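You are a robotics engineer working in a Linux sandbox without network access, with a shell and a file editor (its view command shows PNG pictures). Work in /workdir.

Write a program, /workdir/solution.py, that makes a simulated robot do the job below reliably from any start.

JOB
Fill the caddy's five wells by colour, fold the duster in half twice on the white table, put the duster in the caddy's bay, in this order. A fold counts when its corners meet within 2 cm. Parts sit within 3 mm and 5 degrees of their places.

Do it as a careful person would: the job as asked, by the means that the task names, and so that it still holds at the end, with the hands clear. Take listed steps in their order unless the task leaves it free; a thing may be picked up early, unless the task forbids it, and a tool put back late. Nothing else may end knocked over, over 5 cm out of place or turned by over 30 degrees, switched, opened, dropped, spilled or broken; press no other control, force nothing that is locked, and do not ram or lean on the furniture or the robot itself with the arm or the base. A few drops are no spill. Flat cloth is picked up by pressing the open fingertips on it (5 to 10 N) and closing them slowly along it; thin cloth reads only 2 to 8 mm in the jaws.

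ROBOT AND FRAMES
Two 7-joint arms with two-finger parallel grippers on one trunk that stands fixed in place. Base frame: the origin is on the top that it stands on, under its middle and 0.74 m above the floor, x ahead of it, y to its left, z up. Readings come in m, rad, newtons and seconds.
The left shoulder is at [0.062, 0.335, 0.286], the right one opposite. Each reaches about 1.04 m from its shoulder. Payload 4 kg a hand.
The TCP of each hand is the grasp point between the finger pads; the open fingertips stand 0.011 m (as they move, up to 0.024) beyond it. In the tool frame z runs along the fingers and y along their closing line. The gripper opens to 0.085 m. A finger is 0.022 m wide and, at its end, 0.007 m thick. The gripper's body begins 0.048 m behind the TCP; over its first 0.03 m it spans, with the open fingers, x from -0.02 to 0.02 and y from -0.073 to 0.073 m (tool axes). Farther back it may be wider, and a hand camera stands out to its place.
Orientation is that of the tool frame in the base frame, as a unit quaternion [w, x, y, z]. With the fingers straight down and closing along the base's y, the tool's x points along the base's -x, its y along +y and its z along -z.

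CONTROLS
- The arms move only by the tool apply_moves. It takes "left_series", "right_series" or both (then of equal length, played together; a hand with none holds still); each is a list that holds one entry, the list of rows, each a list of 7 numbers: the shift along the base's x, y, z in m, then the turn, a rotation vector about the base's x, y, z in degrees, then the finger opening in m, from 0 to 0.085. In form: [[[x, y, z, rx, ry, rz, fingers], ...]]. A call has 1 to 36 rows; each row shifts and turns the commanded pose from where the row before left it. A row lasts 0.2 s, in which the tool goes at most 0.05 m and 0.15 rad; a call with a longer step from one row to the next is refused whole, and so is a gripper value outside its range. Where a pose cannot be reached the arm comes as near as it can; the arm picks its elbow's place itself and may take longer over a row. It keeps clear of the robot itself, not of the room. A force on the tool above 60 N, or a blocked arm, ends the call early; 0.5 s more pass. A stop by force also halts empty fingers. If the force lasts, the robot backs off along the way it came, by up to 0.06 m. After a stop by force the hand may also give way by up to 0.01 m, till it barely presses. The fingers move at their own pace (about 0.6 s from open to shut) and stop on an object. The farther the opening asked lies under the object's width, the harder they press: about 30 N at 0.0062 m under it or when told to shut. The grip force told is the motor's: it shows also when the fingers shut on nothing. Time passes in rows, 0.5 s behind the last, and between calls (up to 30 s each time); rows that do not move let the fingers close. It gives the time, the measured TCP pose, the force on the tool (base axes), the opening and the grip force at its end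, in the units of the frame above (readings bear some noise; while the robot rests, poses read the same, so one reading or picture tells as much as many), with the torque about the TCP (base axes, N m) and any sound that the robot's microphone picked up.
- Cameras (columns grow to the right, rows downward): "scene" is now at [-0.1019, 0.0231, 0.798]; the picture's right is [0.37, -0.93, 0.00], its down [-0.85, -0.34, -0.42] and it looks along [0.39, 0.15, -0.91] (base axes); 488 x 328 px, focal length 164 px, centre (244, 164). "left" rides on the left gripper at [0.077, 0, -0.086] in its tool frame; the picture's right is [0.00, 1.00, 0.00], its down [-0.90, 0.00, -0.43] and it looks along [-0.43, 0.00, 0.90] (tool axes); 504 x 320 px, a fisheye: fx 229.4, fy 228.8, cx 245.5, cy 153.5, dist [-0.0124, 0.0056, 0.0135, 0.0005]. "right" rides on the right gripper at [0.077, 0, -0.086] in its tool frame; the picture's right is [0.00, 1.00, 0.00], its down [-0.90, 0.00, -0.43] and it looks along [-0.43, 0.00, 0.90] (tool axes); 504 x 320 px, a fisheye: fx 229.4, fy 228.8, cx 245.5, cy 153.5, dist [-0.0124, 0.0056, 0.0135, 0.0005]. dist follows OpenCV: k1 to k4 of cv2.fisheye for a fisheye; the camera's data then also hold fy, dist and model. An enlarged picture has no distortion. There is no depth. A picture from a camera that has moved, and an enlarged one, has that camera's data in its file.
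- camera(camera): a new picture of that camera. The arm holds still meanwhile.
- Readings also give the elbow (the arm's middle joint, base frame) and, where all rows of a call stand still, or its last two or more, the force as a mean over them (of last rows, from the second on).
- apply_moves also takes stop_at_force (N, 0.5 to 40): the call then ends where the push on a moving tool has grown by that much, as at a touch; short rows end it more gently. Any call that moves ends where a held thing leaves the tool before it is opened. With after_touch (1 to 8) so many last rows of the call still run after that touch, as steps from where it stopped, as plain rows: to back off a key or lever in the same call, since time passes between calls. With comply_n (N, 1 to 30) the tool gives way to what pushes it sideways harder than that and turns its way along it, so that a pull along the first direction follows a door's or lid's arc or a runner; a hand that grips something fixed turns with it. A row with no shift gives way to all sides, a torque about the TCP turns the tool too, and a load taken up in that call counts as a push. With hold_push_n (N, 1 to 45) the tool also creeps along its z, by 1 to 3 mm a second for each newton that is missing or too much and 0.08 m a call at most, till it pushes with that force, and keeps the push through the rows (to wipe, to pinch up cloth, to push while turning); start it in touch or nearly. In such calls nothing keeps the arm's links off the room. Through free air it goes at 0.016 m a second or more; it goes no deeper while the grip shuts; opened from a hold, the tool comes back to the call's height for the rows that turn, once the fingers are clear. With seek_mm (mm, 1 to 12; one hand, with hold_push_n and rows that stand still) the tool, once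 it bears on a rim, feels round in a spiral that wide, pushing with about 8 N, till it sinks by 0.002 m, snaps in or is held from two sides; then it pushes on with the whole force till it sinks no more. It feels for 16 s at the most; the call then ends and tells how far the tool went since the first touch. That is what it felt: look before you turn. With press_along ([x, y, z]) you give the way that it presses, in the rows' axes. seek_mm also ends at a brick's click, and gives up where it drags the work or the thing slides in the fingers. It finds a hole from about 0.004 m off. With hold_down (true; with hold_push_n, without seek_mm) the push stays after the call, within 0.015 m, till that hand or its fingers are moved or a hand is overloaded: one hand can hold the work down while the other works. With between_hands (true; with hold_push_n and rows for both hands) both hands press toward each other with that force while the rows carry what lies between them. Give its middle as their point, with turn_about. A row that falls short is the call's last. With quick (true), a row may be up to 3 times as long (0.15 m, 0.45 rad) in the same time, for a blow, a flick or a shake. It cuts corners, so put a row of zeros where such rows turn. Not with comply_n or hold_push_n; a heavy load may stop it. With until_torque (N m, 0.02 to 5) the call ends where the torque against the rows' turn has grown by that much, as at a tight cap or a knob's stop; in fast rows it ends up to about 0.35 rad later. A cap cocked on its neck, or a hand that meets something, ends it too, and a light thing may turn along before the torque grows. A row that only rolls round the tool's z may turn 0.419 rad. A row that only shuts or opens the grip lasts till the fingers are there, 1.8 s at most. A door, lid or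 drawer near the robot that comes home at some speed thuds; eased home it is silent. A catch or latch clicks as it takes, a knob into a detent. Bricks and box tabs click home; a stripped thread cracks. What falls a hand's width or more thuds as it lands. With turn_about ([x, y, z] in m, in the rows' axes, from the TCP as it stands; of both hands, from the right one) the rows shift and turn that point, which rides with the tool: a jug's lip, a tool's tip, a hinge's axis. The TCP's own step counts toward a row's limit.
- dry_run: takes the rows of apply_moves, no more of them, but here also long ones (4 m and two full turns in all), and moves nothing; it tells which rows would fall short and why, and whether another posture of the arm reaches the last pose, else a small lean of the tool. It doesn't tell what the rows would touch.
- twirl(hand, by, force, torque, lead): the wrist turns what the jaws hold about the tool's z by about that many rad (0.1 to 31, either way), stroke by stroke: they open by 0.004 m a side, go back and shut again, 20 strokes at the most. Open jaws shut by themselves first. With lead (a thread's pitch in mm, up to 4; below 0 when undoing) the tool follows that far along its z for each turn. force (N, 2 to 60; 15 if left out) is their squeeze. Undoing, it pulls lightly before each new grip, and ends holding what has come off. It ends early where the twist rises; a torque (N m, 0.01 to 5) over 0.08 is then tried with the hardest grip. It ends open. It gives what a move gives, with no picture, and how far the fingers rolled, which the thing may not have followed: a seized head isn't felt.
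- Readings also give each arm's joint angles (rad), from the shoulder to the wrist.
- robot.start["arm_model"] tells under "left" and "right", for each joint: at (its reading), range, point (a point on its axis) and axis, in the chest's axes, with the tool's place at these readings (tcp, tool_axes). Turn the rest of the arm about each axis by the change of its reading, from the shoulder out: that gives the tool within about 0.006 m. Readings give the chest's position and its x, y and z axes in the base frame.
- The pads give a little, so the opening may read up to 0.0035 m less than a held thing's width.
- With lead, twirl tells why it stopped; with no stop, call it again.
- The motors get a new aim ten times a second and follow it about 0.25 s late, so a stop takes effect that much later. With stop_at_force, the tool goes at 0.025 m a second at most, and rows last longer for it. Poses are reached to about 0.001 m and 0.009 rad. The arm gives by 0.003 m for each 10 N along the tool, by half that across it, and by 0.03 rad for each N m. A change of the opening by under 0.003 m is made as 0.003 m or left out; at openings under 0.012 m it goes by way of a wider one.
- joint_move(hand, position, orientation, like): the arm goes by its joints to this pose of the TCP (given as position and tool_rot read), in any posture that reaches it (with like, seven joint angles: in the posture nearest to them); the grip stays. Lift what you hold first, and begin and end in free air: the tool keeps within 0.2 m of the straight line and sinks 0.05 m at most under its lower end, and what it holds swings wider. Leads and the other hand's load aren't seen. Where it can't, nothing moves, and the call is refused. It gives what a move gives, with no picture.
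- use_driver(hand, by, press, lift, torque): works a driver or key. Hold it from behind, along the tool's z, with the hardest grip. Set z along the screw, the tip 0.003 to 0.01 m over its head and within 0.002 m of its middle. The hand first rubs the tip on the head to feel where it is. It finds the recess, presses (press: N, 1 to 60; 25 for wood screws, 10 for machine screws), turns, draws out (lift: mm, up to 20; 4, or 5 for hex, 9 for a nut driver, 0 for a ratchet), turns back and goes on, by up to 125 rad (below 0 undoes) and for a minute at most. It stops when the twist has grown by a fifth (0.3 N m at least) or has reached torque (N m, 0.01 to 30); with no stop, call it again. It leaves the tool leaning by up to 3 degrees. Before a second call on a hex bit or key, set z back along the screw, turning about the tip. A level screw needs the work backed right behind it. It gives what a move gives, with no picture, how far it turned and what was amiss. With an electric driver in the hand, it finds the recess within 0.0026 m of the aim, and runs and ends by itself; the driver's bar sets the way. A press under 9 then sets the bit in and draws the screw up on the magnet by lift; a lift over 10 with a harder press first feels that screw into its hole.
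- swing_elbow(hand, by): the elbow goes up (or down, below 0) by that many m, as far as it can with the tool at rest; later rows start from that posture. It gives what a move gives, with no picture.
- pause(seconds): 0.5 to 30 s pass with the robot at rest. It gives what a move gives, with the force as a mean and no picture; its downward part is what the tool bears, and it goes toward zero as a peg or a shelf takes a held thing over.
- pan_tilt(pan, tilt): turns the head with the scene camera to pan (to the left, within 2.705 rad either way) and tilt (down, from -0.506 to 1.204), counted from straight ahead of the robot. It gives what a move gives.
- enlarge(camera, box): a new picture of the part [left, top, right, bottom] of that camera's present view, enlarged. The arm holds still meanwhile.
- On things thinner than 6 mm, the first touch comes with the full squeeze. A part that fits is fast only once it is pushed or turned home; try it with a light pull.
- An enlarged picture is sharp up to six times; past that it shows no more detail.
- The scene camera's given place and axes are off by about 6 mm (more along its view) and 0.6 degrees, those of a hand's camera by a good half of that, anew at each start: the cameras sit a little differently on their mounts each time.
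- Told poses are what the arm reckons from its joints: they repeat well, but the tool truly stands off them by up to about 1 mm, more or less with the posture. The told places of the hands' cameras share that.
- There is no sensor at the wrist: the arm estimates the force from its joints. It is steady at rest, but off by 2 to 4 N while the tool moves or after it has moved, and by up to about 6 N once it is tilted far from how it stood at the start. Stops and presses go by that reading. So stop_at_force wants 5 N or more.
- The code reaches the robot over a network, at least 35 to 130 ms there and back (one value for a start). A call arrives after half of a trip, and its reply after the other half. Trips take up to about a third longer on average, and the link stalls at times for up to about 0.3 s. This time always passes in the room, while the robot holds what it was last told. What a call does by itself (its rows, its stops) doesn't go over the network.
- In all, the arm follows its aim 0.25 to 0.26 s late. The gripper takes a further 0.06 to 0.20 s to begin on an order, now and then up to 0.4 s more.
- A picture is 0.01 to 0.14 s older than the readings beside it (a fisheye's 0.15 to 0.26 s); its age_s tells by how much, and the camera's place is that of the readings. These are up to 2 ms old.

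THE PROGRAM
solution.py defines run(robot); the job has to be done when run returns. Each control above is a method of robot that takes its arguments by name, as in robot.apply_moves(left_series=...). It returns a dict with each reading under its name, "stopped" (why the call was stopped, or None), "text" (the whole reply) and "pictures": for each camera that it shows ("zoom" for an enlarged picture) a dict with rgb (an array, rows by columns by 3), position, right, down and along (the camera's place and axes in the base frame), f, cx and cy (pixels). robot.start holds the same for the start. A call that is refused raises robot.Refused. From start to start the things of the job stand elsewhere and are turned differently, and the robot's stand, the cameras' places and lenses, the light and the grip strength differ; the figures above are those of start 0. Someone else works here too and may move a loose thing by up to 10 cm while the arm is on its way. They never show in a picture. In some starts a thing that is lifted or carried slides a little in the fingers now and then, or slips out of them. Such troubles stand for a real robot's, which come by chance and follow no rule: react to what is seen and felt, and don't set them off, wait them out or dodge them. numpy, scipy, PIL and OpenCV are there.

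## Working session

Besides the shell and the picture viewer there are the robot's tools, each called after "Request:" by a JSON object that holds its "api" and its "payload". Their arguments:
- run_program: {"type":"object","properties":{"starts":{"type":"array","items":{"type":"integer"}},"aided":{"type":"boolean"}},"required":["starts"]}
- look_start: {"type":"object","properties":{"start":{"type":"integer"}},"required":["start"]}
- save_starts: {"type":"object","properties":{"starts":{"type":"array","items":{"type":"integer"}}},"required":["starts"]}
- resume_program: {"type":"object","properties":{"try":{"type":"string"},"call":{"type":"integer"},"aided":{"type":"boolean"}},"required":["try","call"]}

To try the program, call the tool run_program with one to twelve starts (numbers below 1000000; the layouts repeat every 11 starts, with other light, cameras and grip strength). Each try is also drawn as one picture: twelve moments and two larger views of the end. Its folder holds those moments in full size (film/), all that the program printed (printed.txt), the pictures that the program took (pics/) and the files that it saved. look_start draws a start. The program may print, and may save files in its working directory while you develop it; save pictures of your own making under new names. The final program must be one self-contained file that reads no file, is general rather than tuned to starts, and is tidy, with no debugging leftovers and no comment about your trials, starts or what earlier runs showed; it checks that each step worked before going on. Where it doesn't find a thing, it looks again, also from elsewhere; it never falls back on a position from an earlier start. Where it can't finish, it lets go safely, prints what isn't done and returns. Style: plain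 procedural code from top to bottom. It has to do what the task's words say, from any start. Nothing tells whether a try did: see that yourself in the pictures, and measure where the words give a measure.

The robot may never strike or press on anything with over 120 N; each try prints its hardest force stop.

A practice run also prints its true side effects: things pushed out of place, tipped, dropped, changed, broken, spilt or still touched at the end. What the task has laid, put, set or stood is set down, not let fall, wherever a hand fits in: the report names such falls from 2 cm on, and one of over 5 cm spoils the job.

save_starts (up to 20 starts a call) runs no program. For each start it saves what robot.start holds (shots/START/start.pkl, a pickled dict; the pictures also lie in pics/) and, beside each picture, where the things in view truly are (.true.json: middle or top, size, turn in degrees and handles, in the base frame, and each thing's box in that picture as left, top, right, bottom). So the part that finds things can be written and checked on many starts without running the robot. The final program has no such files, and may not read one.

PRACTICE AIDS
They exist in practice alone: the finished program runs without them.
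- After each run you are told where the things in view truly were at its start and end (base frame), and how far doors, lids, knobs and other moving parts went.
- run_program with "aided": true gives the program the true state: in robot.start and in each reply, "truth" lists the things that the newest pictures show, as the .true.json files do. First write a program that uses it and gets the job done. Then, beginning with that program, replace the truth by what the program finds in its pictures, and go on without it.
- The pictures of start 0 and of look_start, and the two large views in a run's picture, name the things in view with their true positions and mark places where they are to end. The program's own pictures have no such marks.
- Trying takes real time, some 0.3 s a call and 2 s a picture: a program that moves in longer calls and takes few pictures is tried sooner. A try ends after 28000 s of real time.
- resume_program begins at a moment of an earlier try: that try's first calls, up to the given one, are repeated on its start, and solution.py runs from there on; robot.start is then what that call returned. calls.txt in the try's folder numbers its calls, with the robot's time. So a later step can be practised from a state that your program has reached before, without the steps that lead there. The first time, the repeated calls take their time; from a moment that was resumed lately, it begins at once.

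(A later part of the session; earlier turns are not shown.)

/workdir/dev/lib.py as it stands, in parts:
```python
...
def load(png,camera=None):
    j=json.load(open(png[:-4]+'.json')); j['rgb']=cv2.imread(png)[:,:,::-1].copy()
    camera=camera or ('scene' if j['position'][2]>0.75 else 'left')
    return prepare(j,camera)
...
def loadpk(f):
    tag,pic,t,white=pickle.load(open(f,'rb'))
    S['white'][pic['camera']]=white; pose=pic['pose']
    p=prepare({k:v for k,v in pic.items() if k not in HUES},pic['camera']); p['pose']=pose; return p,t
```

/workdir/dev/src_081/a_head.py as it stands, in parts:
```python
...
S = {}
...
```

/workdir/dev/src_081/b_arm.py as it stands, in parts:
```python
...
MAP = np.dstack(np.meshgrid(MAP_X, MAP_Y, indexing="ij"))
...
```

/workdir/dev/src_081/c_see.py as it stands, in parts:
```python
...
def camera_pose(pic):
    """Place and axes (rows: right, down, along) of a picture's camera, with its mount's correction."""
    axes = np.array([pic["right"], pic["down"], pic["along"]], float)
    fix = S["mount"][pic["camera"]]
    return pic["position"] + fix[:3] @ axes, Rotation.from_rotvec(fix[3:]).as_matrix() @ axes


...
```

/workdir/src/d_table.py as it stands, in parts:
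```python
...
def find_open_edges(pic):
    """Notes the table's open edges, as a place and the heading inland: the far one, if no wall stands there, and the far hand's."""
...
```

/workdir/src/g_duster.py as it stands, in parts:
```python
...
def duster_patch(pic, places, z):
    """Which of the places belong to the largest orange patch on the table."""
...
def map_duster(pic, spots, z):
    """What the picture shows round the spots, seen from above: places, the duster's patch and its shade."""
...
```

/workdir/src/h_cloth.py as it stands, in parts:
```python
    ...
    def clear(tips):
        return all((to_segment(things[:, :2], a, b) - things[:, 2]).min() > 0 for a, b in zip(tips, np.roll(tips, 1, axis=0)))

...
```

View /workdir/pics/m.png

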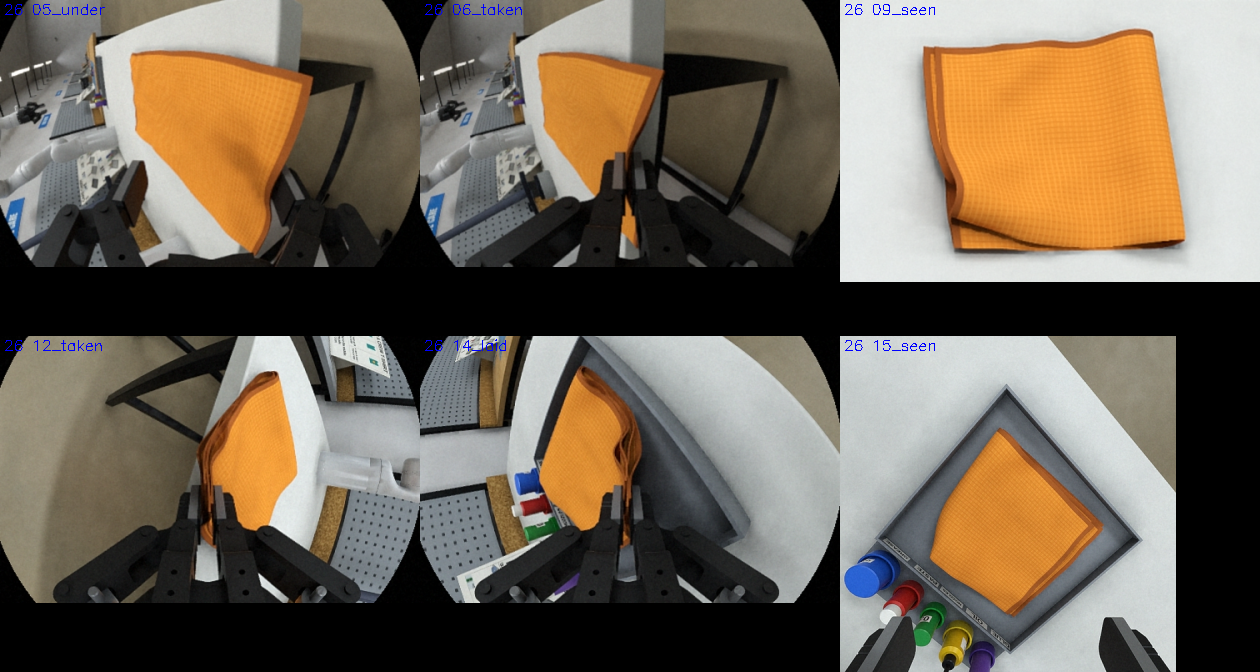

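```bash
cd /workdir && cat dev/ed.py && cat > dev/e1.py <<'EOF'
exec(open('/workdir/dev/lib.py').read())
np.set_printoptions(precision=4,suppress=True)
for d in sorted(glob.glob('/workdir/runs/07[24]_start*')):
    if not os.path.exists(d+'/wells.pkl'): continue
    S.clear(); S.update(pickle.load(open(d+'/wells.pkl','rb')))
    zs=sorted(glob.glob(d+'/pics/*_zoom.png'))
    pic=load(zs[0],'scene'); pic['pose']=camera_pose(pic)
    find_open_edges(pic)
    t=[x for l in open(d+'/truth.jsonl') for x in json.loads(l)['truth'] if x['name']=='white table'][0]
    c=t.get('top') or t.get('middle')
    print(d[-11:],S['wall'],round(S['edge'],3),[(e[0],e[1]) for e in S['edges']],'true far',round(c[0]+0.35,3),'sides',round(c[1]-0.7,3),round(c[1]+0.7,3))
EOF
python3 dev/e1.py
```

```text
def sub(path, old, new, count=1):
    path='/workdir/src/'+path if '/' not in path else path
    s=open(path).read()
    assert s.count(old)>=1, (path, old[:60])
    open(path,'w').write(s.replace(old,new,count))
def between(path, a, b, new):
    path='/workdir/src/'+path if '/' not in path else path
    s=open(path).read(); i=s.index(a); j=s.index(b,i) if b else len(s)
    open(path,'w').write(s[:i]+new+s[j:])
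B,G,H,I,F,Z='b_arm.py','g_duster.py','h_cloth.py','i_fold.py','f_wells.py','z_run.py'
072_start12 False 0.49 [(array([ 0.491, -0.   ]), 180), (array([ 0.27 , -0.503]), 90)] true far 0.49 sides -0.5 0.9
072_start13 True 0.61 [(array([0.39 , 0.453]), -90)] true far 0.61 sides -0.95 0.45
072_start14 False 0.44 [(array([ 0.441, -0.   ]), 180), (array([ 0.22 , -0.498]), 90)] true far 0.44 sides -0.5 0.9
072_start16 False 0.448 [(array([ 0.4415, -0.    ]), 180), (array([ 0.2275, -0.5   ]), 90)] true far 0.44 sides -0.5 0.9
072_start17 False 0.44 [(array([ 0.44, -0.  ]), 180), (array([ 0.22 , -0.501]), 90)] true far 0.44 sides -0.5 0.9
072_start19 True 0.605 [(array([0.385, 0.446]), -90)] true far 0.61 sides -0.95 0.45
072_start20 False 0.49 [(array([ 0.49, -0.  ]), 180), (array([ 0.27, -0.4 ]), 90)] true far 0.49 sides -0.4 1.0
072_start22 False 0.443 [(array([ 0.4425, -0.    ]), 180), (array([ 0.2225, -0.498 ]), 90)] true far 0.44 sides -0.5 0.9
072_start23 False 0.495 [(array([ 0.492, -0.   ]), 180), (array([ 0.275, -0.504]), 90)] true far 0.49 sides -0.5 0.9
074_start25 False 0.438 [(array([ 0.4385, -0.    ]), 180), (array([ 0.2175, -0.497 ]), 90)] true far 0.44 sides -0.5 0.9
074_start26 False 0.49 [(array([ 0.489, -0.   ]), 180), (array([ 0.27 , -0.447]), 90)] true far 0.49 sides -0.45 0.95
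074_start27 False 0.44 [(array([ 0.44, -0.  ]), 180), (array([ 0.22 , -0.496]), 90)] true far 0.44 sides -0.5 0.9
074_start28 False 0.44 [(array([ 0.44, -0.  ]), 180), (array([ 0.22 , -0.498]), 90)] true far 0.44 sides -0.5 0.9
074_start29 False 0.438 [(array([ 0.4375, -0.    ]), 180), (array([ 0.2175, -0.499 ]), 90)] true far 0.44 sides -0.5 0.9
074_start31 False 0.495 [(array([ 0.495, -0.   ]), 180), (array([ 0.275, -0.406]), 90)] true far 0.49 sides -0.4 1.0
074_start33 False 0.443 [(array([ 0.4435, -0.    ]), 180), (array([ 0.2225, -0.51  ]), 90)] true far 0.44 sides -0.5 0.9
074_start34 False 0.493 [(array([ 0.4915, -0.    ]), 180), (array([ 0.2725, -0.506 ]), 90)] true far 0.49 sides -0.5 0.9
074_start36 False 0.44 [(array([ 0.441, -0.   ]), 180), (array([ 0.22 , -0.504]), 90)] true far 0.44 sides -0.5 0.9
074_start37 False 0.495 [(array([ 0.492, -0.   ]), 180), (array([ 0.275, -0.452]), 90)] true far 0.49 sides -0.45 0.95
074_start38 False 0.44 [(array([ 0.44, -0.  ]), 180), (array([ 0.22 , -0.499]), 90)] true far 0.44 sides -0.5 0.9
074_start39 False 0.44 [(array([ 0.44, -0.  ]), 180), (array([ 0.22 , -0.499]), 90)] true far 0.44 sides -0.5 0.9
```

```bash
cd /workdir && cat src/b_arm.py
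```

```text
# ---------------------------------------------------------------- arms
# A pose is [x, y, z, yaw, lean, side, opening]: the camera's side of the tool faces the heading
# yaw, the wrist leans that way by lean and sideways by side (degrees). Yaw is not wrapped, so that
# it also tells how the wrist is wound.

UPPER_ARM, FOREARM, WRIST_TO_TCP = 0.421, 0.314, 0.3095
CELL = 0.01
MAP_X, MAP_Y = np.arange(-0.3, 0.85, CELL), np.arange(-0.95, 0.96, CELL)
MAP = np.dstack(np.meshgrid(MAP_X, MAP_Y, indexing="ij"))
POST = [([0.01, 0, 0], [0.01, 0, 0.09], 0.05), ([0, 0, 0.1], [-0.08, 0, 0.7], 0.035)]


def make_pose(xy, z, yaw, lean=0.0, side=0.0, opening=OPEN):
    return np.array([xy[0], xy[1], z, yaw, lean, side, opening], float)


def changed(pose, shift=(0, 0, 0), z=None, opening=None):
    new = pose.copy()
    new[:len(shift)] += shift
    if z is not None:
        new[2] = z
    if opening is not None:
        new[6] = opening
    return new


def axes_of(pose):
    return Rotation.from_euler("ZYX", pose[..., 3:6], degrees=True).as_matrix() * [1.0, -1.0, -1.0]


def tipping(way, angle):
    """The turn that tips an upright tool so that its wrist leads along way."""
    return Rotation.from_rotvec(np.cross(UP, at(way, 0)) * np.radians(angle)).as_matrix()


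def oriented(pose, axes):
    """The pose with the tool's axes replaced, its yaw wound as before."""
    yaw, lean, side = Rotation.from_matrix(axes * [1, -1, -1]).as_euler("ZYX", degrees=True)
    return make_pose(pose, pose[2], pose[3] + wrap(yaw - pose[3]), lean, side, pose[6])


def wrist_of(pose):
    return pose[..., :3] - WRIST_TO_TCP * axes_of(pose)[..., 2]


def bearing(hand, pose):
    """Heading of the wrist as seen from the shoulder."""
    return heading(wrist_of(pose) - S["shoulder"][hand])


def wound(hand, pose):
    """The same pose with the yaw at which the wrist is wound least."""
    new = pose.copy()
    new[3] = bearing(hand, pose) + wrap(pose[3] - bearing(hand, pose))
    return new


def measured_axes(hand):
    w, x, y, z = S["now"][hand + "_tool_rot"]
    return Rotation.from_quat([x, y, z, w]).as_matrix()


def measured(hand):
    """The pose that the readings give, with the opening last asked."""
    pose = oriented(S["aim"][hand], measured_axes(hand))
    pose[:3] = S["now"][hand + "_position"]
    return pose


def resync(hand):
    """Takes the aim from the readings and the winding from the last joint."""
    pose = measured(hand)
    roll = np.degrees(S["now"][hand + "_joint angles"][6]) * (-1 if hand == "left" else 1)
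    expected = bearing(hand, pose) + roll
    pose[3] = expected + wrap(pose[3] - expected)
    S["aim"][hand] = pose


def posture(hand, poses):
    """Elbow, wrist and the room left to the joint limits (below 0: out of reach), elbow up."""
    poses = np.atleast_2d(poses)
    shoulder, axes, wrist = S["shoulder"][hand], axes_of(poses), wrist_of(poses)
    span = wrist - shoulder
    length, flat = np.linalg.norm(span, axis=1), np.hypot(span[:, 0], span[:, 1])
    cosine = (UPPER_ARM ** 2 + length ** 2 - FOREARM ** 2) / (2 * UPPER_ARM * length)
    rise = np.arctan2(span[:, 2], flat) + np.arccos(np.clip(cosine, -1, 1))
    out = span * [1, 1, 0] / flat[:, None]
    elbow = shoulder + UPPER_ARM * (out * np.cos(rise)[:, None] + UP * np.sin(rise)[:, None])
    forearm = (wrist - elbow) / FOREARM
    bent = np.arccos(np.clip(np.sum(forearm * axes[:, :, 2], axis=1), -1, 1))
    hinge = np.cross(forearm, axes[:, :, 2])
    outward = np.cross(axes[:, :, 2], hinge)
    roll = np.degrees(np.arctan2(np.sum(outward * axes[:, :, 1], axis=1), np.sum(outward * axes[:, :, 0], axis=1)))
    nominal = poses[:, 3] - heading(span.T)
    roll = np.radians(nominal + wrap(roll - nominal))
    room = np.min([(length - 0.255) * 5, (0.715 - length) * 5, (flat - 0.12) * 5, 1.97 - bent, bent - 0.2,
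                   2.85 - np.abs(roll)], axis=0)
    return elbow, wrist, room


def tool_balls(opening):
    """Balls (x, y, z, radius in the tool frame) that cover the fingers, the gripper and its camera."""
    finger, knuckle = opening / 2 + 0.004, 0.035 + opening * 0.25
    balls = [(0, s * finger, z, 0.011) for s in (-1, 1) for z in (0.012, -0.005)]
    balls += [(0, s * (finger + 0.008), -0.028, 0.015) for s in (-1, 1)]
    balls += [(0, s * knuckle, z, 0.02) for s in (-1, 0, 1) for z in (-0.068, -0.09)]
    balls += [(0.08, s * 0.012, -0.098, 0.024) for s in (-1, 1)] + [(0.05, 0, -0.13, 0.03)]
    balls += [(0, 0, z, 0.045) for z in (-0.12, -0.17, -0.22, -0.27, -0.31)]
    return np.array(balls)


def to_segment(points, a, b):
    a, b = np.asarray(a, float), np.asarray(b, float)
    along = np.sum((points - a) * (b - a), axis=-1) / (np.sum((b - a) ** 2, axis=-1) + 1e-12)
    return np.linalg.norm(points - a - np.clip(along, 0, 1)[..., None] * (b - a), axis=-1)


def balls_at(poses, load=0.0):
    """The tool's balls at poses; load is how far something in the jaws hangs below the TCP."""
    poses = np.atleast_2d(poses)
    balls = tool_balls(poses[:, 6].max())
    centres = poses[:, None, :3] + np.einsum("nij,kj->nki", axes_of(poses), balls[:, :3])
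    radii = balls[:, 3]
    if load:
        centres = np.concatenate([centres, poses[:, None, :3] - UP * (load - 0.02)], axis=1)
        radii = np.append(radii, 0.02)
    return centres, radii


def gap_to_robot(hand, poses, load=0.0):
    """For each pose, the arm's gap to the post, the arms' feet and its own upper arm."""
    centres, radii = balls_at(poses, load)
    elbow, wrist, _ = posture(hand, poses)
    shoulder = S["shoulder"][hand]
    parts = POST + [(s * [1, 1, 0], s, 0.052) for s in S["shoulder"].values()]
    gaps = [(to_segment(centres, a, b) - r - radii).min(1) for a, b, r in parts]
    gaps.append((to_segment(centres, shoulder, elbow[:, None]) - 0.05 - radii).min(1))
    links = np.concatenate([np.linspace(elbow, wrist, 6), np.linspace(elbow, shoulder, 6)])
    gaps += [to_segment(links, a, b).min(0) - r - 0.05 for a, b, r in POST]
    return np.min(gaps, axis=0)


def arm_balls(hand, poses):
    """Balls that cover the whole arm at each of the poses."""
    centres, radii = balls_at(poses)
    elbow, wrist, _ = posture(hand, poses)
    links = np.concatenate([np.linspace(elbow, wrist, 6), np.linspace(elbow, S["shoulder"][hand], 7)])
    return np.concatenate([centres, links.transpose(1, 0, 2)], axis=1), np.append(radii, [0.05] * 13)


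def gap_between(poses):
    """The gap between the two arms, for each of the poses of both."""
    (a, a_radii), (b, b_radii) = (arm_balls(hand, poses[hand]) for hand in HANDS)
    return (np.linalg.norm(a[:, :, None] - b[:, None], axis=3) - a_radii[:, None] - b_radii).min((1, 2))


def gaps_crosswise(poses):
    """The gap between the two arms, for each pose of the left one (rows) with each of the right one."""
    (a, a_radii), (b, b_radii) = (arm_balls(hand, poses[hand]) for hand in HANDS)
    apart = cdist(a.reshape(-1, 3), b.reshape(-1, 3)).reshape(a.shape[:2] + b.shape[:2])
    return ((apart - a_radii[:, None, None]).min(1) - b_radii).min(2)


def beside_things(poses, things, load):
    """The tool's balls, the things (x, y, radius, height) near them and the level gaps between them."""
    centres, radii = balls_at(poses, load)
    flat = centres[..., :2].reshape(-1, 2)
    things = np.vstack([things, [9, 9, 0, 0]])
    near = np.all((things[:, :2] > flat.min(0) - 0.12) & (things[:, :2] < flat.max(0) + 0.12), axis=1)
    things = things[near | (things[:, 0] == 9)]
    beside = np.hypot(centres[:, :, None, 0] - things[:, 0], centres[:, :, None, 1] - things[:, 1]) - things[:, 2]
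    return centres, radii, things, np.maximum(beside, 0)


def gap_to_things(poses, things, load=0.0):
    """Least gap between the tool at poses and things."""
    centres, radii, things, beside = beside_things(poses, things, load)
    return (np.hypot(beside, np.maximum(centres[:, :, None, 2] - things[:, 3], 0)) - radii[:, None]).min()


def gap_to_table(poses):
    """For each pose, the least height over the table of the gripper's body, its camera and the wrist."""
    centres, radii = balls_at(poses)
    return (centres[:, 6:, 2] - radii[6:]).min(1)


def lowest_clear(poses, things, load, margins):
    """For each pose, the lowest z at which the tool passes over the things with the margin."""
    centres, radii, things, beside = beside_things(poses, things, load)
    over = (radii[None, :, None] + margins[:, None, None]) ** 2 - beside ** 2
    needed = np.where(over > 0, things[:, 3] + np.sqrt(np.maximum(over, 0)), -1).max(2)
    return (needed - centres[..., 2]).max(1) + poses[:, 2]


def fits(hand, poses, things, room=0.02, gap=0.01):
    """Whether the arm reaches all the poses without touching anything."""
    return (posture(hand, poses)[2].min() > room and gap_to_robot(hand, poses).min() > gap
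            and gap_to_things(poses, things) > gap)


def line(start, end, step=0.04, turn=7.5):
    """Poses a row apart from start (left out) to end; the opening is set at once."""
    angle = np.degrees(Rotation.from_matrix(axes_of(start).T @ axes_of(end)).magnitude())
    angle = max(angle, np.abs(end - start)[3:6].max())
    count = max(1, int(np.ceil(max(np.linalg.norm((end - start)[:3]) / step, angle / turn) - 1e-6)))
    poses = np.linspace(start, end, count + 1)[1:]
    poses[:, 6] = end[6]
    return poses


def through(start, stops, step=0.04):
    stops = [start] + list(stops)
    return np.concatenate([line(a, b, step) for a, b in zip(stops, stops[1:])])


def together(start, stops, step=0.02):
    """Poses a row apart for the hands in stops, which reach each stop at the same time."""
    paths = {hand: [] for hand in stops[0]}
    for stop in stops:
        count = max(len(line(start[hand], stop[hand], step)) for hand in paths)
        for hand in paths:
            paths[hand].append(np.linspace(changed(start[hand], opening=stop[hand][6]), stop[hand], count + 1)[1:])
        start = stop
    return {hand: np.concatenate(parts) for hand, parts in paths.items()}


def paced(poses, step, turn=0.135):
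    """The way through poses (the first one left out), cut into rows of equal effort."""
    axes = axes_of(poses)
    turns = Rotation.from_matrix(axes[1:] @ axes[:-1].transpose(0, 2, 1)).magnitude()
    effort = np.maximum(np.linalg.norm(np.diff(poses[:, :3], axis=0), axis=1) / step, turns / turn)
    effort = np.concatenate([[0], np.cumsum(effort + 1e-9)])
    marks = np.linspace(0, effort[-1], int(np.ceil(effort[-1])) + 1)[1:]
    rows = np.array([np.interp(marks, effort, column) for column in poses.T]).T
    rows[:, 6] = poses[-1, 6]
    return rows


def rows_of(start, poses):
    chain = np.vstack([start, poses])
    axes = axes_of(chain)
    turns = Rotation.from_matrix(axes[1:] @ axes[:-1].transpose(0, 2, 1)).as_rotvec(degrees=True)
    return np.hstack([np.diff(chain[:, :3], axis=0), turns, np.clip(chain[1:, 6:], 0, OPEN)]).tolist()


def series_of(paths, rows):
    return {hand + "_series": [rows_of(S["aim"][hand], poses[rows])] for hand, poses in paths.items()}


def padded(paths):
    """The paths made equally long by waiting at their ends, and that length."""
    count = max(len(poses) for poses in paths.values())
    return {hand: np.vstack([poses] + [poses[-1]] * (count - len(poses))) for hand, poses in paths.items()}, count


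def in_reach(paths):
    """Asks the robot whether the hands can follow the paths from where they stand."""
    paths, count = padded(paths)
    try:
        reply = S["robot"].dry_run(**series_of(paths, np.round(np.linspace(0, count - 1, min(count, 36))).astype(int)))
    except S["robot"].Refused:
        return False
    return "fall short" not in reply["text"]


def play(paths, **options):
    """Plays the poses of one or both hands; tells whether they got to the end."""
    paths, count = padded(paths)
    for part in np.array_split(np.arange(count), -(-count // 36)):
        S["now"] = S["robot"].apply_moves(**series_of(paths, part), **options)
        arrived = not S["now"]["stopped"]
        for hand, poses in paths.items():
            S["aim"][hand] = poses[part[-1]].copy()
            off = np.abs(measured(hand) - S["aim"][hand])
            missed = off[:3].max() > 0.008 or off[3:6].max() > 3
            if S["now"]["stopped"] or missed or "hold_push_n" in options:
                S["aim"][hand] = measured(hand)
            arrived = arrived and not missed
        if not arrived:
            return False
    return True


def move(hand, *stops, step=0.04, **options):
    return play({hand: through(S["aim"][hand], stops, step)}, **options)


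def move_together(*stops, step=0.02, **options):
    return play(together(S["aim"], stops, step), **options)


def grip(hand, opening):
    return move(hand, changed(S["aim"][hand], opening=opening))


def width(hand):
    return S["now"][hand + "_width"]


def rest(seconds=0.5):
    S["now"] = S["robot"].pause(seconds=seconds)


def route(hand, start, goal, shape, things, load, least):
    """A clear way round the shoulder, as low as may be, or None; shape bends it and twists the tool."""
    shoulder = S["shoulder"][hand][:2]
    a, b = start[:2] - shoulder, goal[:2] - shoulder
    t = np.linspace(0, 1, 31)
    bump = np.sin(np.pi * t)
    radius = np.linalg.norm(a) * (1 - t) + np.linalg.norm(b) * t + bump * (shape[0] * (1 - t) + shape[1] * t)
    poses = np.linspace(start, goal, len(t))
    poses[:, :2] = shoulder + radius[:, None] * toward(heading(a) * (1 - t) + heading(b) * t).T
    poses[:, 3] += bump * shape[2]
    poses[:, 6] = max(start[6], goal[6], width(hand))
    ease = np.minimum(1, 5 * bump)
    z = np.maximum(lowest_clear(poses, things, load, 0.003 + 0.019 * ease), least)
    z[[0, -1]] = np.maximum(z[[0, -1]], [start[2], goal[2]])
    run = np.concatenate([[0], np.cumsum(np.linalg.norm(np.diff(poses[:, :2], axis=0), axis=1))])
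    for _ in range(12):
        poses[:, 2] = (ndimage.maximum_filter1d(z, 3) - np.abs(run[:, None] - run) * (1.0 if load else 0.4)).max(1)
        if poses[:, 2].max() > 0.5:
            return None
        tight = (posture(hand, poses)[2] < 0.03 * ease - 0.03) | (gap_to_robot(hand, poses, load) < 0.022 * ease - 0.01)
        if not tight[1:-1].any():
            apart = gap_between({hand: poses, other(hand): S["aim"][other(hand)]}) > 0.025 * ease - 0.01
            return np.vstack([start, poses, goal]) if apart[1:-1].all() else None
        z = np.where(tight, poses[:, 2] + 0.025, z)
    return None


def travel(hand, goal, load=0.0, least=0.1, step=0.042, things=None):
    """Takes the hand to goal by a clear way; a load is kept low over open table. Tells if it got there."""
    start = S["aim"][hand]
    things = obstacles() if things is None else things
    far = np.linalg.norm(goal[:2] - start[:2]) > 0.1
    bends = (0.0, -0.14, -0.07, 0.07, 0.14) if load and far else (0.0,)
    ways = []
    for shapes in (itertools.product(bends, bends, (0, -50, 50) if load and far else (0,)),
                   ((b, b, twist) for b in (0.0, -0.08, 0.08, 0.16) for twist in (0, -45, 45))):
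        for shape in shapes:
            poses = route(hand, start, goal, shape, things, load, least)
            if poses is not None:
                poses = paced(poses, step, 0.1 if load else 0.135)
                ways.append((len(poses) + (drop_risk(poses, load) if load else 0), poses))
        if ways and (load or min(way[1][:, 2].max() for way in ways) < max(start[2], goal[2]) + 0.08):
            break
    for _, poses in sorted(ways, key=lambda way: way[0])[:5]:
        if in_reach({hand: poses}):
            return play({hand: poses})
    return False


def travel_together(goals, least, things):
    """Takes the hands to their goals, at the same time where their ways allow it. Tells if they got there."""
    def way(hand, bend, wait):
        poses = route(hand, S["aim"][hand], goals[hand], (bend, bend, 0), things, 0.0, least)
        return None if poses is None else np.vstack([S["aim"][hand]] * wait + [paced(poses, 0.042)])

    for waits in ((0, 0), (10, 0), (0, 10)) if len(goals) == 2 else ():
        for bends in sorted(itertools.product((0, -0.1, 0.1), repeat=2), key=lambda bends: np.abs(bends).sum()):
            ways = {hand: way(hand, bend, wait) for hand, bend, wait in zip(goals, bends, waits)}
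            if all(poses is not None for poses in ways.values()) and gap_between(padded(ways)[0]).min() > 0.008 and in_reach(ways):
                return play(ways)
    left_over = [hand for hand, goal in goals.items() if not travel(hand, goal, least=least, things=things)]
    return all(travel(hand, goals[hand], least=least, things=things) for hand in left_over)


def parked(hand):
    s = 1 if hand == "left" else -1
    return make_pose(S["shoulder"][hand][:2] + 0.3 * toward(60 * s), 0.38, 75 * s, -10, opening=S["aim"][hand][6])


def unwind(hand):
    """Parks the arm by its joints, elbow up and wrist unwound; tells whether that could be done."""
    goal, s = parked(hand), -1 if hand == "left" else 1
    x, y, z, w = Rotation.from_matrix(axes_of(goal)).as_quat()
    first = s * np.radians(bearing(hand, goal))
    try:
        S["now"] = S["robot"].joint_move(hand=hand, position=goal[:3].tolist(), orientation=[w, x, y, z],
                                         like=[first, 0.2, 0, 1.5, 0, 1.4, s * np.radians(goal[3]) - first])
    except S["robot"].Refused:
        return False
    resync(hand)
    return True


def raise_elbow(hand):
    """Swings the elbow up again where it has wandered off to the side."""
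    if np.linalg.norm(posture(hand, S["aim"][hand])[0][0] - S["now"][hand + "_elbow"]) > 0.06:
        trace("elbow", hand, posture(hand, S["aim"][hand])[0][0], S["now"][hand + "_elbow"])
        try:
            S["now"] = S["robot"].swing_elbow(hand=hand, by=0.3)
        except S["robot"].Refused:
            pass


def park(*hands):
    """Takes the hands up and aside, out of the head camera's view of the table's middle."""
    def away():
        return [hand for hand in hands if np.abs(S["aim"][hand] - parked(hand))[:3].max() > 0.01]

    for hand in away():
        raise_elbow(hand)
    travel_together({hand: parked(hand) for hand in away()}, 0.14, obstacles())
    for hand in away():
        now = S["aim"][hand]
        trace("hard to park", hand, now)
        move(hand, changed(now, z=max(now[2], 0.4)), changed(now, (min(0, 0.38 - now[0]), 0), z=0.41))
        if not travel(hand, parked(hand)) and not unwind(hand):
            raise Stuck(f"the {hand} arm can't get out of the way")
    for hand in hands:
        joints = S["now"][hand + "_joint angles"]
        if not -0.35 < joints[1] < 0.1 or abs(joints[4]) > 1:
            trace("unwind", hand, joints, unwind(hand), S["now"][hand + "_joint angles"])
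```

```bash
cd /workdir && cat src/c_see.py && sed -n 150,299p src/e_find.py
```

```text
# ---------------------------------------------------------------- cameras and colours

HUES = {"purple": 262, "yellow": 49, "green": 130, "red": 0, "blue": 220, "orange": 25}
HUE_SPREAD = {"purple": 22, "yellow": 12, "green": 35, "red": 12, "blue": 18, "orange": 14}


def camera_pose(pic):
    """Place and axes (rows: right, down, along) of a picture's camera, with its mount's correction."""
    axes = np.array([pic["right"], pic["down"], pic["along"]], float)
    fix = S["mount"][pic["camera"]]
    return pic["position"] + fix[:3] @ axes, Rotation.from_rotvec(fix[3:]).as_matrix() @ axes


def bend(pic, theta):
    k = pic["dist"]
    t2 = theta * theta
    return theta * (1 + t2 * (k[0] + t2 * (k[1] + t2 * (k[2] + t2 * k[3]))))


def project(pic, points):
    """Pixels (column, row) of points given in the base frame."""
    place, axes = pic["pose"]
    c = (np.asarray(points, float) - place) @ axes.T
    if pic.get("model") == "fisheye":
        r = np.hypot(c[..., 0], c[..., 1]) + 1e-12
        scale = bend(pic, np.minimum(np.arctan2(r, c[..., 2]), 1.5)) / r
    else:
        scale = 1 / np.maximum(c[..., 2], 1e-6)
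    return c[..., :2] * scale[..., None] * [pic["f"], pic.get("fy", pic["f"])] + pic["middle"]


def rays(pic, pixels):
    """Unit directions in the base frame of the lines of sight through pixels."""
    m = (np.asarray(pixels, float) - pic["middle"]) / [pic["f"], pic.get("fy", pic["f"])]
    r = np.linalg.norm(m, axis=-1) + 1e-12
    theta = np.arctan(r)
    if pic.get("model") == "fisheye":
        theta = r.copy()
        for _ in range(6):
            theta = theta * r / bend(pic, theta)
    d = np.concatenate([m * (np.sin(theta) / r)[..., None], np.cos(theta)[..., None]], axis=-1)
    return d @ pic["pose"][1]


def on_level(pic, pixels, z):
    """Where the lines of sight through pixels meet the level z."""
    d, place = rays(pic, pixels), pic["pose"][0]
    return place + d * ((z - place[2]) / np.minimum(d[..., 2], -1e-3))[..., None]


def sample(image, pixels, outside=0.0):
    return ndimage.map_coordinates(image, [pixels[..., 1], pixels[..., 0]], order=1, cval=outside)


def prepare(pic, camera):
    """Adds to a picture its corrected pose and its white-balanced hue, saturation and value."""
    pic = dict(pic, camera=camera, middle=np.array([pic["cx"], pic["cy"]]) - 0.5)
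    pic["pose"] = camera_pose(pic)
    rgb = cv2.GaussianBlur(pic["rgb"].astype(np.float32), (0, 0), 0.6) + 1
    top = rgb.max(2)
    pale = 1 - rgb.min(2) / top < 0.25
    if camera not in S["white"] and pale.sum() > 500:
        white = np.median(rgb[pale & (top >= np.percentile(top[pale], 60))], axis=0)
        S["white"][camera] = white / white.mean()
    pic["balanced"] = (rgb / S["white"].get(camera, 1.0) / 255).astype(np.float32)
    pic["hsv"] = cv2.cvtColor(pic["balanced"], cv2.COLOR_RGB2HSV)
    return pic


def colour_map(pic, colour):
    """How much each pixel is of the colour, from 0 to 1."""
    if colour not in pic:
        h, s, v = np.moveaxis(pic["hsv"], 2, 0)
        near = np.clip(2.5 * (1.2 - np.abs(wrap(h - HUES[colour])) / HUE_SPREAD[colour]), 0, 1)
        pale = {"orange": 0.42, "yellow": 0.3, "green": 0.1}.get(colour, 0.17)
        dark = 0.14 if colour == "yellow" else 0.06
        pic[colour] = near * np.clip((s - pale) / 0.17, 0, 1) * np.clip((v - dark) / 0.06, 0, 1)
    return pic[colour]


def look(camera, points=None):
    """A new picture; with points, an enlarged one of the part of the view that holds them."""
    if points is None:
        return prepare(S["robot"].camera(camera=camera)["pictures"][camera], camera)
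    lens = S["lens"][camera]
    place, axes = camera_pose(lens)
    if camera != "scene":
        turn = measured_axes(camera) @ lens["tool"].T
        place, axes = S["now"][camera + "_position"] + turn @ (place - lens["tcp"]), axes @ turn.T
    pixels = project(dict(lens, pose=(place, axes)), np.reshape(points, (-1, 3)))
    size = np.array(lens["rgb"].shape[1::-1])
    low, high = np.clip(pixels.min(0), 0, size - 40), np.clip(pixels.max(0), 40, size)
    middle, half = (low + high) / 2, np.maximum(high - low, 40) / 2
    box = np.concatenate([np.maximum(middle - half, 0), np.minimum(middle + half, size)])
    reply = S["robot"].enlarge(camera=camera, box=[int(round(edge)) for edge in box])
    return prepare(reply["pictures"]["zoom"], camera)


def around(xy, reach, low=0.0, high=0.0):
    """Points on the rims of an upright cylinder."""
    ring = np.asarray(xy)[:2] + reach * toward(np.arange(0, 360, 15)).T
    return np.array([at(p, z) for z in (low, high) for p in ring])


def from_above(pic, image, places, z=0.0, outside=0.0):
    """What image shows at places (an array of x, y) on the level z."""
    points = np.concatenate([places, np.full(places.shape[:-1] + (1,), z)], axis=-1)
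    return sample(image, project(pic, points), outside)


def square(middle, reach, cell):
    steps = np.arange(-reach, reach + cell / 2, cell)
    return np.dstack(np.meshgrid(middle[0] + steps, middle[1] + steps, indexing="ij"))


def climb(score, start, steps):
    """The parameters near start at which score is highest."""
    start, steps = np.asarray(start, float), np.asarray(steps, float)
    simplex = np.vstack([np.zeros(len(start)), np.eye(len(start))])
    best = optimize.minimize(lambda u: -score(start + u * steps), simplex[0], method="Nelder-Mead",
                             options={"initial_simplex": simplex, "xatol": 0.02, "fatol": 1e-3})
    return start + best.x * steps, -best.fun


def calibrate(camera, sightings):
    """Corrects a camera's mount from sightings (picture, pixel, key, z, place or None)."""
    keys = sorted({key for _, _, key, _, place in sightings if place is None})
    first = [next(on_level(p, pixel, z)[:2] for p, pixel, k, z, _ in sightings if k == key) for key in keys]
    prior = np.array([0.006] * 3 + [0.01] * 3) * (1.0 if camera == "scene" else 0.6)

    def misses(u):
        S["mount"][camera] = u[:6]
        out = [u[:6] / prior]
        for pic, pixel, key, z, place in sightings:
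            pic["pose"] = camera_pose(pic)
            place = u[6:].reshape(-1, 2)[keys.index(key)] if place is None else place
            out.append((on_level(pic, pixel, z)[:2] - place) / 0.0007)
        return np.concatenate(out)

    start = np.concatenate([S["mount"][camera]] + first)
    best = optimize.least_squares(misses, start, loss="soft_l1" if keys else "cauchy", f_scale=3.0, x_scale=0.001).x
    misses(best)
    return dict(zip(keys, best[6:].reshape(-1, 2)))


def view(hand, target, away, slant, turns):
    """Brings the hand's camera to look at target, slant off the vertical, from the first turn that fits."""
    outward = heading(np.asarray(target[:2]) - S["shoulder"][hand][:2])
    for turn in turns:
        pose = make_pose((0, 0), 0, outward + turn, slant - 18.0)
        eye = target + away * at(toward(pose[3]) * np.sin(np.radians(slant)), np.cos(np.radians(slant)))
        pose[:3] = eye - axes_of(pose) @ [0.077, 0, -0.086]
        pose = wound(hand, pose)
        if fits(hand, pose, obstacles(), gap=0.02):
            park(other(hand))
            if travel(hand, pose):
                rest()
                return True
    return False




def bay_frame():
    """The bay's middle and its axes: along the row of wells, and away from it to the right."""
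    first, last = S["wells"]["purple"], S["wells"]["blue"]
    along = unit(last - first)
    axes = np.array([along, [along[1], -along[0]]])
    return first + [0.088, 0.138] @ axes, axes


def bay_walls():
    middle, axes = bay_frame()
    steps = np.linspace(-1, 1, 27)
    spots = np.array([spot for t in steps for spot in ((t, -1), (t, 1), (-1, t), (1, t))]) * (BAY / 2 + 0.0025)
    return [[*xy, 0.003, WELL_TOP] for xy in middle + spots @ axes]


def ground(xy):
    """Height of what a part stands on at xy: the table or the floor of the caddy's bay."""
    middle, axes = bay_frame()
    return WELL_FLOOR if np.all(np.abs(axes @ (xy[:2] - middle)) < BAY / 2) else 0.0


def fit_lying(pics, part, middle):
    """The best match of the part lying flat at middle's height: (x, y, z, heading of its top) and the score."""
    def match(u):
        return np.mean([overlap(pic, part, *placed(part, at(u, middle[2]), u[2], 90)) for pic in pics])

    turn = max(range(0, 180, 15), key=lambda a: match([*middle[:2], a]))
    u, score = max((climb(match, [*middle[:2], a], [0.005, 0.005, 8]) for a in (turn, turn + 180)), key=lambda fit: fit[1])
    return [*u[:2], middle[2], u[2]], score


def find_part(pic, part, middle, reach):
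    """The best match of the part, standing or lying, near middle: (score, foot, axis)."""
    colour = part["colour"]
    seen = ndimage.binary_closing(colour_map(pic, colour) > 0.5, iterations=2)
    _, _, stats, centres = cv2.connectedComponentsWithStats(seen.astype(np.uint8))
    best = (0.0, None, None)
    for index in 1 + np.argsort(-stats[1:, cv2.CC_STAT_AREA])[:12]:
        xy = on_level(pic, centres[index], middle_of(part))[:2]
        full = max(cv2.contourArea(outline) for outline, _ in outlines(pic, part, at(xy, 0), UP))
        ruled_out = any(np.linalg.norm(xy - place) < 0.022 for place in [S["wells"][colour]] + S["ruled out"])
        if ruled_out or np.linalg.norm(xy - middle[:2]) > reach or not 0.15 < stats[index, cv2.CC_STAT_AREA] / (full + 1) < 5:
            continue
        level = ground(xy)
        xy, score = climb(lambda u: overlap(pic, part, at(u, level), UP), xy, [0.004, 0.004])
        best = max(best, (score, at(xy, level), UP), key=lambda match: match[0])
        if score < 0.8:
            u, score = fit_lying([pic], part, on_level(pic, centres[index], level + part["radius"]))
            best = max(best, (score - 0.08, *placed(part, u[:3], u[3], 90)), key=lambda match: match[0])
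    return best


def note_parts(pic, middle, reach, but=None):
    """Notes the loose parts that the picture shows."""
    for part in PARTS:
        if part["colour"] not in S["filled"] and part["colour"] != but:
            score, foot, axis = find_part(pic, part, middle, reach)
            trace("survey", pic["camera"], part["colour"], score, foot, axis)
            if score > (0.6 if part["colour"] in S["loose"] else 0.42):
                S["loose"][part["colour"]] = foot, axis


def survey(wanted):
    """Looks where the loose parts and the duster are, from more places until the wanted ones are found."""
    def found():
        return all(part["colour"] in S["loose"] or part["colour"] in S["filled"] for part in wanted)

    middle = np.array([0.22, 0.0])
    for aside in (False, True):
        if aside:
            park(*HANDS)
        pic = look("scene", [[x, y, 0] for x in (-0.04, 0.52) for y in (-0.36, 0.36)])
        note_heap(pic)
        note_parts(pic, middle, 0.4)
        if found():
            return
    places = [(0.13, 0.0), bay_frame()[0], (0.3, 0.25), (0.3, -0.25), (0.4, 0.0), (0.0, 0.15), (0.0, -0.15)]
    for hand in (S["near"], other(S["near"])):
        for place in places:
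            if view(hand, at(place, 0), 0.33, 25, (0, 40, -40, 80, -80, 120, -120)):
                note_parts(look(hand), np.array(place), 0.3)
                if found():
                    break
        park(hand)
        if found():
            return


def study_fallen(part):
    """Measures from two sides how a part lies that is not upright; tells whether that went well."""
    colour = part["colour"]
    foot, axis = S["loose"][colour]
    middle = foot + axis * middle_of(part)
    hand, pics, sights = S["near"], [], []
    for turns in ((-50, -80, -20, -110), (50, 80, 20, 110), (0, 130, -130)):
        if len(pics) < 2 and any(view(hand, middle, distance, 30, turns) for distance in (0.2, 0.3)):
            score, foot, axis = find_part(look(hand), part, middle, 0.15)
            if score > 0.25:
                middle = foot + axis * middle_of(part)
                pics.append(look(hand, around(middle, 0.06, 0, 0.06)))
                sights.append((pics[-1]["pose"][0], unit(middle - pics[-1]["pose"][0])))
    if len(pics) < 2:
        return False
    planes = [np.eye(3) - np.outer(way, way) for _, way in sights]
    crossing = np.linalg.solve(sum(planes), sum(plane @ eye for plane, (eye, _) in zip(planes, sights)))

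    def match(u):
        return np.mean([overlap(pic, part, *placed(part, u[:3], u[3], u[4])) for pic in pics])

    flat, score = fit_lying(pics, part, at(middle, ground(middle) + part["radius"]))
    matches = [([*flat, 90], score + 0.03)]
    if score < 0.88:
        for tilt in (5, 35, 65, 90):
            turn = max(range(0, 360, 20), key=lambda a: match([*crossing, a, tilt]))
            for start in ([*crossing, turn, tilt], [*crossing, turn + 180, 180 - max(tilt, 70)]):
                matches.append(climb(match, start, [0.005, 0.005, 0.005, 8, 8]))
    u, score = max(matches, key=lambda fit: fit[1])
    trace("fallen", colour, matches[0], u, score)
    S["loose"][colour] = placed(part, u[:3], u[3], u[4])
    return score > 0.55


def calibrate_on_parts():
    """Corrects the other two cameras by the standing parts, as the near hand's camera measures them."""
    middle = at(np.mean([foot for foot, _ in S["loose"].values()], axis=0), 0)
    places = {}
    for camera in (S["near"], "scene", other(S["near"])):
        if camera == "scene":
            park(*HANDS)
        elif not any(view(camera, middle, distance, 15, (0, 30, -30, 60, -60)) for distance in (0.38, 0.3, 0.45)):
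            continue
        sightings = []
        for part in PARTS:
            colour = part["colour"]
            if colour in S["loose"] and (camera == S["near"] or colour in places):
                foot = S["loose"][colour][0]
                pic = look(camera, around(foot, 0.06, 0, 0.07))
                score, foot, axis = find_part(pic, part, foot, 0.04)
                trace("landmark", camera, colour, score, foot)
                if score > 0.7 and upright(axis) and camera == S["near"]:
                    places[colour], S["loose"][colour] = foot[:2], (foot, axis)
                elif score > 0.7 and upright(axis):
                    sightings.append((pic, project(pic, foot + UP * middle_of(part)), colour, middle_of(part), places[colour]))
        if sightings:
            calibrate(camera, sightings)
            trace("mount", camera, S["mount"][camera])
```

```bash
cd /workdir && sed -n 1,149p src/e_find.py
```

```text
# ---------------------------------------------------------------- finding the parts and their wells

# A part's shape is a stack of sections (top, lower radius, upper radius, paint), in mm. A label
# covers only one side of its section. grip is the height at which the part is taken.
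PLAIN, LABEL, PAINTED = 0, 1, 2
PARTS = (
    dict(name="glue stick", colour="purple", radius=0.0125, height=0.092, grip=0.054,
         shape=((33, 12.2, 12.2, PAINTED), (54, 12.2, 12.2, LABEL), (62, 12.2, 12.2, PAINTED), (92, 12.5, 12.5, PLAIN))),
    dict(name="oil bottle", colour="yellow", radius=0.014, height=0.088, grip=0.047,
         shape=((25, 13.8, 13.8, PAINTED), (47, 13.8, 13.8, LABEL), (54, 14, 14, PAINTED), (59, 14, 10, PAINTED),
                (69, 7, 7, PLAIN), (88, 2.7, 2.7, PLAIN))),
    dict(name="nozzle tube", colour="green", radius=0.011, height=0.062, grip=0.049,
         shape=((27, 10.4, 10.4, PAINTED), (44, 10.4, 10.4, LABEL), (47, 10.4, 10.4, PAINTED), (61.5, 11, 11, PAINTED))),
    dict(name="paste bottle", colour="red", radius=0.012, height=0.070, grip=0.047,
         shape=((25, 12, 12, PAINTED), (47, 12, 12, LABEL), (53, 12, 12, PAINTED), (56, 12, 10, PAINTED), (70, 9, 9, PLAIN))),
    dict(name="grease pot", colour="blue", radius=0.0185, height=0.050, grip=0.046,
         shape=((15, 17.8, 17.8, PAINTED), (31, 17.8, 17.8, LABEL), (49.5, 18.5, 18.5, PAINTED))),
)
WELL_TOP, WELL_FLOOR = 0.022, 0.004
BAY = np.array([0.206, 0.2])
CIRCLE = toward(np.arange(0, 360, 10)).T


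def rim_likeness(pic, part, places):
    """For a square of places, how much the picture looks like the rim of the part's well round each."""
    bright = colour_map(pic, part["colour"]) * pic["hsv"][..., 2]
    bright = bright / (np.percentile(bright[bright > 0.03], 90) if (bright > 0.03).any() else 1.0)
    cell = places[1, 0, 0] - places[0, 0, 0]
    size = int(0.028 / cell)
    distance = np.hypot(*np.mgrid[-size:size + 1, -size:size + 1]) * cell
    rings = [np.exp(-((distance - part["radius"] - 0.003 - off) / max(cell, 0.0008)) ** 2) for off in (0, -0.0032, 0.0032)]
    kernel = sum(weight * ring / ring.sum() for ring, weight in zip(rings, (1, -0.5, -0.5)))
    return cv2.filter2D(from_above(pic, bright, places, WELL_TOP), -1, kernel)


def find_well(pic, part, middle, reach):
    """Middle of the rim of the part's well near middle, and how clearly it shows."""
    for half, cell in ((reach, 0.001 if reach < 0.2 else 0.002), (0.003, 0.00025)):
        places = square(middle, half + 0.028, cell)
        near = np.abs(places - middle).max(2) <= half
        likeness = np.where(near, rim_likeness(pic, part, places), -1)
        middle = places.reshape(-1, 2)[np.argmax(likeness)]
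    return middle, likeness.max()


def refind_wells(pic):
    """Finds the row of wells again, shifted and turned as a whole; tells whether it showed."""
    middle = np.mean(list(S["wells"].values()), axis=0)
    places = square(middle, 0.24, 0.002)
    maps = {part["colour"]: np.clip(rim_likeness(pic, part, places), 0, 0.4) for part in PARTS}
    best = (0.0, None)
    for turn in np.arange(-30, 30.1, 1.0):
        arms = {colour: turned(xy - middle, turn) for colour, xy in S["wells"].items()}
        total = sum(ndimage.shift(maps[colour], -arm / 0.002, order=1) for colour, arm in arms.items())
        if total.max() > best[0]:
            best = total.max(), {colour: places.reshape(-1, 2)[np.argmax(total)] + arm for colour, arm in arms.items()}
    trace("refind", best)
    if best[0] > 0.5:
        S["wells"] = best[1]
    return best[0] > 0.5


def find_row(pic, middle, reach):
    """The five wells, if the picture shows them in a row."""
    found = {part["colour"]: find_well(pic, part, middle, reach) for part in PARTS}
    places = np.array([xy for xy, _ in found.values()])
    spread = np.linalg.svd(places - places.mean(0), compute_uv=False)
    if min(score for _, score in found.values()) > 0.12 and spread[0] < 0.2 and spread[1] < 0.012:
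        return {colour: xy for colour, (xy, _) in found.items()}
    return None


def locate_caddy():
    """Finds the wells and picks the arm that works at them."""
    for places in ([None], [(0.15, 0.55), (0.35, 0.55), (0.0, 0.62), (0.25, 0.7)]):
        for place, hand in itertools.product(places, HANDS):
            s = np.array([1, 1 if hand == "left" else -1])
            if place is None or view(hand, at(place * s, 0), 0.48, 5, (0, 40, -40)):
                wells = find_row(look(hand), np.array([0.17, 0.55]) * s, 0.32)
                if wells:
                    S["near"], S["wells"] = hand, wells
                    return
    raise Stuck("the caddy's wells were not found")


def calibrate_on_wells():
    """Looks at the wells from three sides, which gives their places and the hand camera's mount."""
    hand = S["near"]
    middle = at(np.mean(list(S["wells"].values()), axis=0), WELL_TOP)
    sightings = []
    for distance, slant, turns in ((0.3, 10, (-75, -55, -35)), (0.3, 10, (75, 55, 35)), (0.24, 40, (10, 30, -10))):
        if any(view(hand, middle, distance + farther, slant, turns) for farther in (0.0, 0.08, 0.16)):
            pic = look(hand, [around(xy, 0.035, 0, WELL_TOP) for xy in S["wells"].values()])
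            for part in PARTS:
                xy, score = find_well(pic, part, S["wells"][part["colour"]], 0.13)
                if score > 0.25:
                    sightings.append((pic, project(pic, at(xy, WELL_TOP)), part["colour"], WELL_TOP, None))
    S["wells"].update(calibrate(hand, sightings))


def outlines(pic, part, foot, axis):
    """The part's sections as the picture would show them, (outline, paint), the farthest first."""
    across = unit(np.cross(axis, [1, 0, 0] if abs(axis[0]) < 0.8 else [0, 1, 0]))
    rim = CIRCLE @ [across, np.cross(axis, across)]
    shape = np.array(part["shape"], float)
    tops = shape[:, 0] / 1000
    levels = np.column_stack([np.append(0.0005, tops[:-1]), tops])
    points = foot + levels[..., None, None] * axis + shape[:, 1:3, None, None] / 1000 * rim
    pixels = np.clip(project(pic, points), -2000, 2000).reshape(len(shape), -1, 2).astype(np.float32)
    eye = (pic["pose"][0] - foot) @ axis
    order = np.argsort(-np.abs(np.clip(eye, levels[:, 0], levels[:, 1]) - eye))
    return [(cv2.convexHull(pixels[k])[:, 0], int(shape[k, 3])) for k in order]


def overlap(pic, part, foot, axis):
    """How well the part, at foot and along axis, matches its colour in the picture (0 to 1)."""
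    sections = outlines(pic, part, foot, axis)
    pixels = np.vstack([outline for outline, paint in sections if paint != PLAIN])
    margin = 3 + 0.12 * np.ptp(pixels, axis=0).max()
    low = np.clip(pixels.min(0) - margin, 0, None).astype(int)
    high = np.minimum(pixels.max(0) + margin, pic["rgb"].shape[1::-1]).astype(int)
    if (high - low).min() < 3:
        return 0.0
    fine = 6 if (high - low).max() < 50 else 3 if (high - low).max() < 150 else 1
    model = np.zeros((*((high - low)[::-1] * fine), 3), np.uint8)
    for outline, paint in sections:
        corners = np.round(((outline - low + 0.5) * fine - 0.5) * 16).astype(np.int32)
        cv2.fillConvexPoly(model, corners, (255 * (paint == PAINTED), 255 * (paint == LABEL), 0), 8, 4)
    model = cv2.resize(model, tuple(int(n) for n in high - low), interpolation=cv2.INTER_AREA) / np.float32(255)
    seen = colour_map(pic, part["colour"])[low[1]:high[1], low[0]:high[0]]
    painted, allowed = model[..., 0], model[..., 0] + model[..., 1]
    wrong = np.maximum(painted - seen, 0).sum() + np.maximum(seen - allowed, 0).sum()
    right = np.minimum(painted, seen).sum()
    return right / (right + wrong + 1.0)


def middle_of(part):
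    """Height of the middle of the part's coloured body."""
    return max(top for top, _, _, paint in part["shape"] if paint == PAINTED) / 2000


def placed(part, middle, turn=0.0, tilt=0.0):
    """Foot and axis of the part with its body's middle at middle, tilted toward the heading turn."""
    axis = at(toward(turn) * np.sin(np.radians(tilt)), np.cos(np.radians(tilt)))
    return np.asarray(middle) - axis * middle_of(part), axis


def upright(axis):
    return axis[2] > 0.97
```

```bash
cd /workdir && cat > dev/e2.py <<'EOF'
exec(open('/workdir/dev/lib.py').read())
np.set_printoptions(precision=1,suppress=True,linewidth=200)
for d in ['074_start33','074_start31','074_start34','074_start27','074_start25','074_start26']:
    d='/workdir/runs/'+d
    S.clear(); S.update(pickle.load(open(d+'/wells.pkl','rb')))
    rows=[]
    for f in sorted(glob.glob(d+'/s*.pk'))[::2]:
        pic,t=loadpk(f)
        if pic['camera']!='scene' or t.get('lies_open',0)<0.6: continue
        c=np.array(t['own_corners']); spots=MAP[duster_patch(pic,MAP,0.002)]
        seen=map_duster(pic,spots,0.002)
        for k in seen['corners']:
            j=np.argmin(np.linalg.norm(c[:,:2]-k['tip'],axis=1))
            if k['clear']>0.9 and c[j,2]<0.0025 and np.linalg.norm(c[j,:2]-k['tip'])<0.015: rows.append([*c[j,:2],*(k['tip']-0.003*k['inward']-c[j,:2])])
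    r=np.array(rows)
    if len(r)>4:
        A=np.column_stack([np.ones(len(r)),r[:,0]-0.3,r[:,1]]); fit=np.linalg.lstsq(A,r[:,2:],rcond=None)[0]*1000
        print(d[-11:],len(r),'ex',fit[:,0],'ey',fit[:,1],'ey at -0.5: %.1f'%(fit[0,1]-0.5*fit[2,1]),'mount',S['mount']['scene']*1000)
EOF
python3 dev/e2.py
```

```text
074_start33 8 ex [-11.9 -29.3  -1.6] ey [-10.4 -42.1  30.9] ey at -0.5: -25.9 mount [ 1.4 -0.5 -6.5  3.5 -0.1 -1.1]
074_start31 6 ex [ 2.2 29.9  1.3] ey [-1.9 -0.6 20. ] ey at -0.5: -11.9 mount [ -1.4   0.  -14.8  -4.9   2.4  -5.8]
074_start27 13 ex [ 2.8  4.3 -0.6] ey [-3.5  4.3  8.6] ey at -0.5: -7.8 mount [ -1.1  -0.1  18.    4.   -0.2 -18.4]
074_start26 10 ex [ 0.1 -2.2 -4.6] ey [-0.4 -0.3 10.6] ey at -0.5: -5.7 mount [ 3.2 -2.9  9.   1.6 -9.  -5.2]
```

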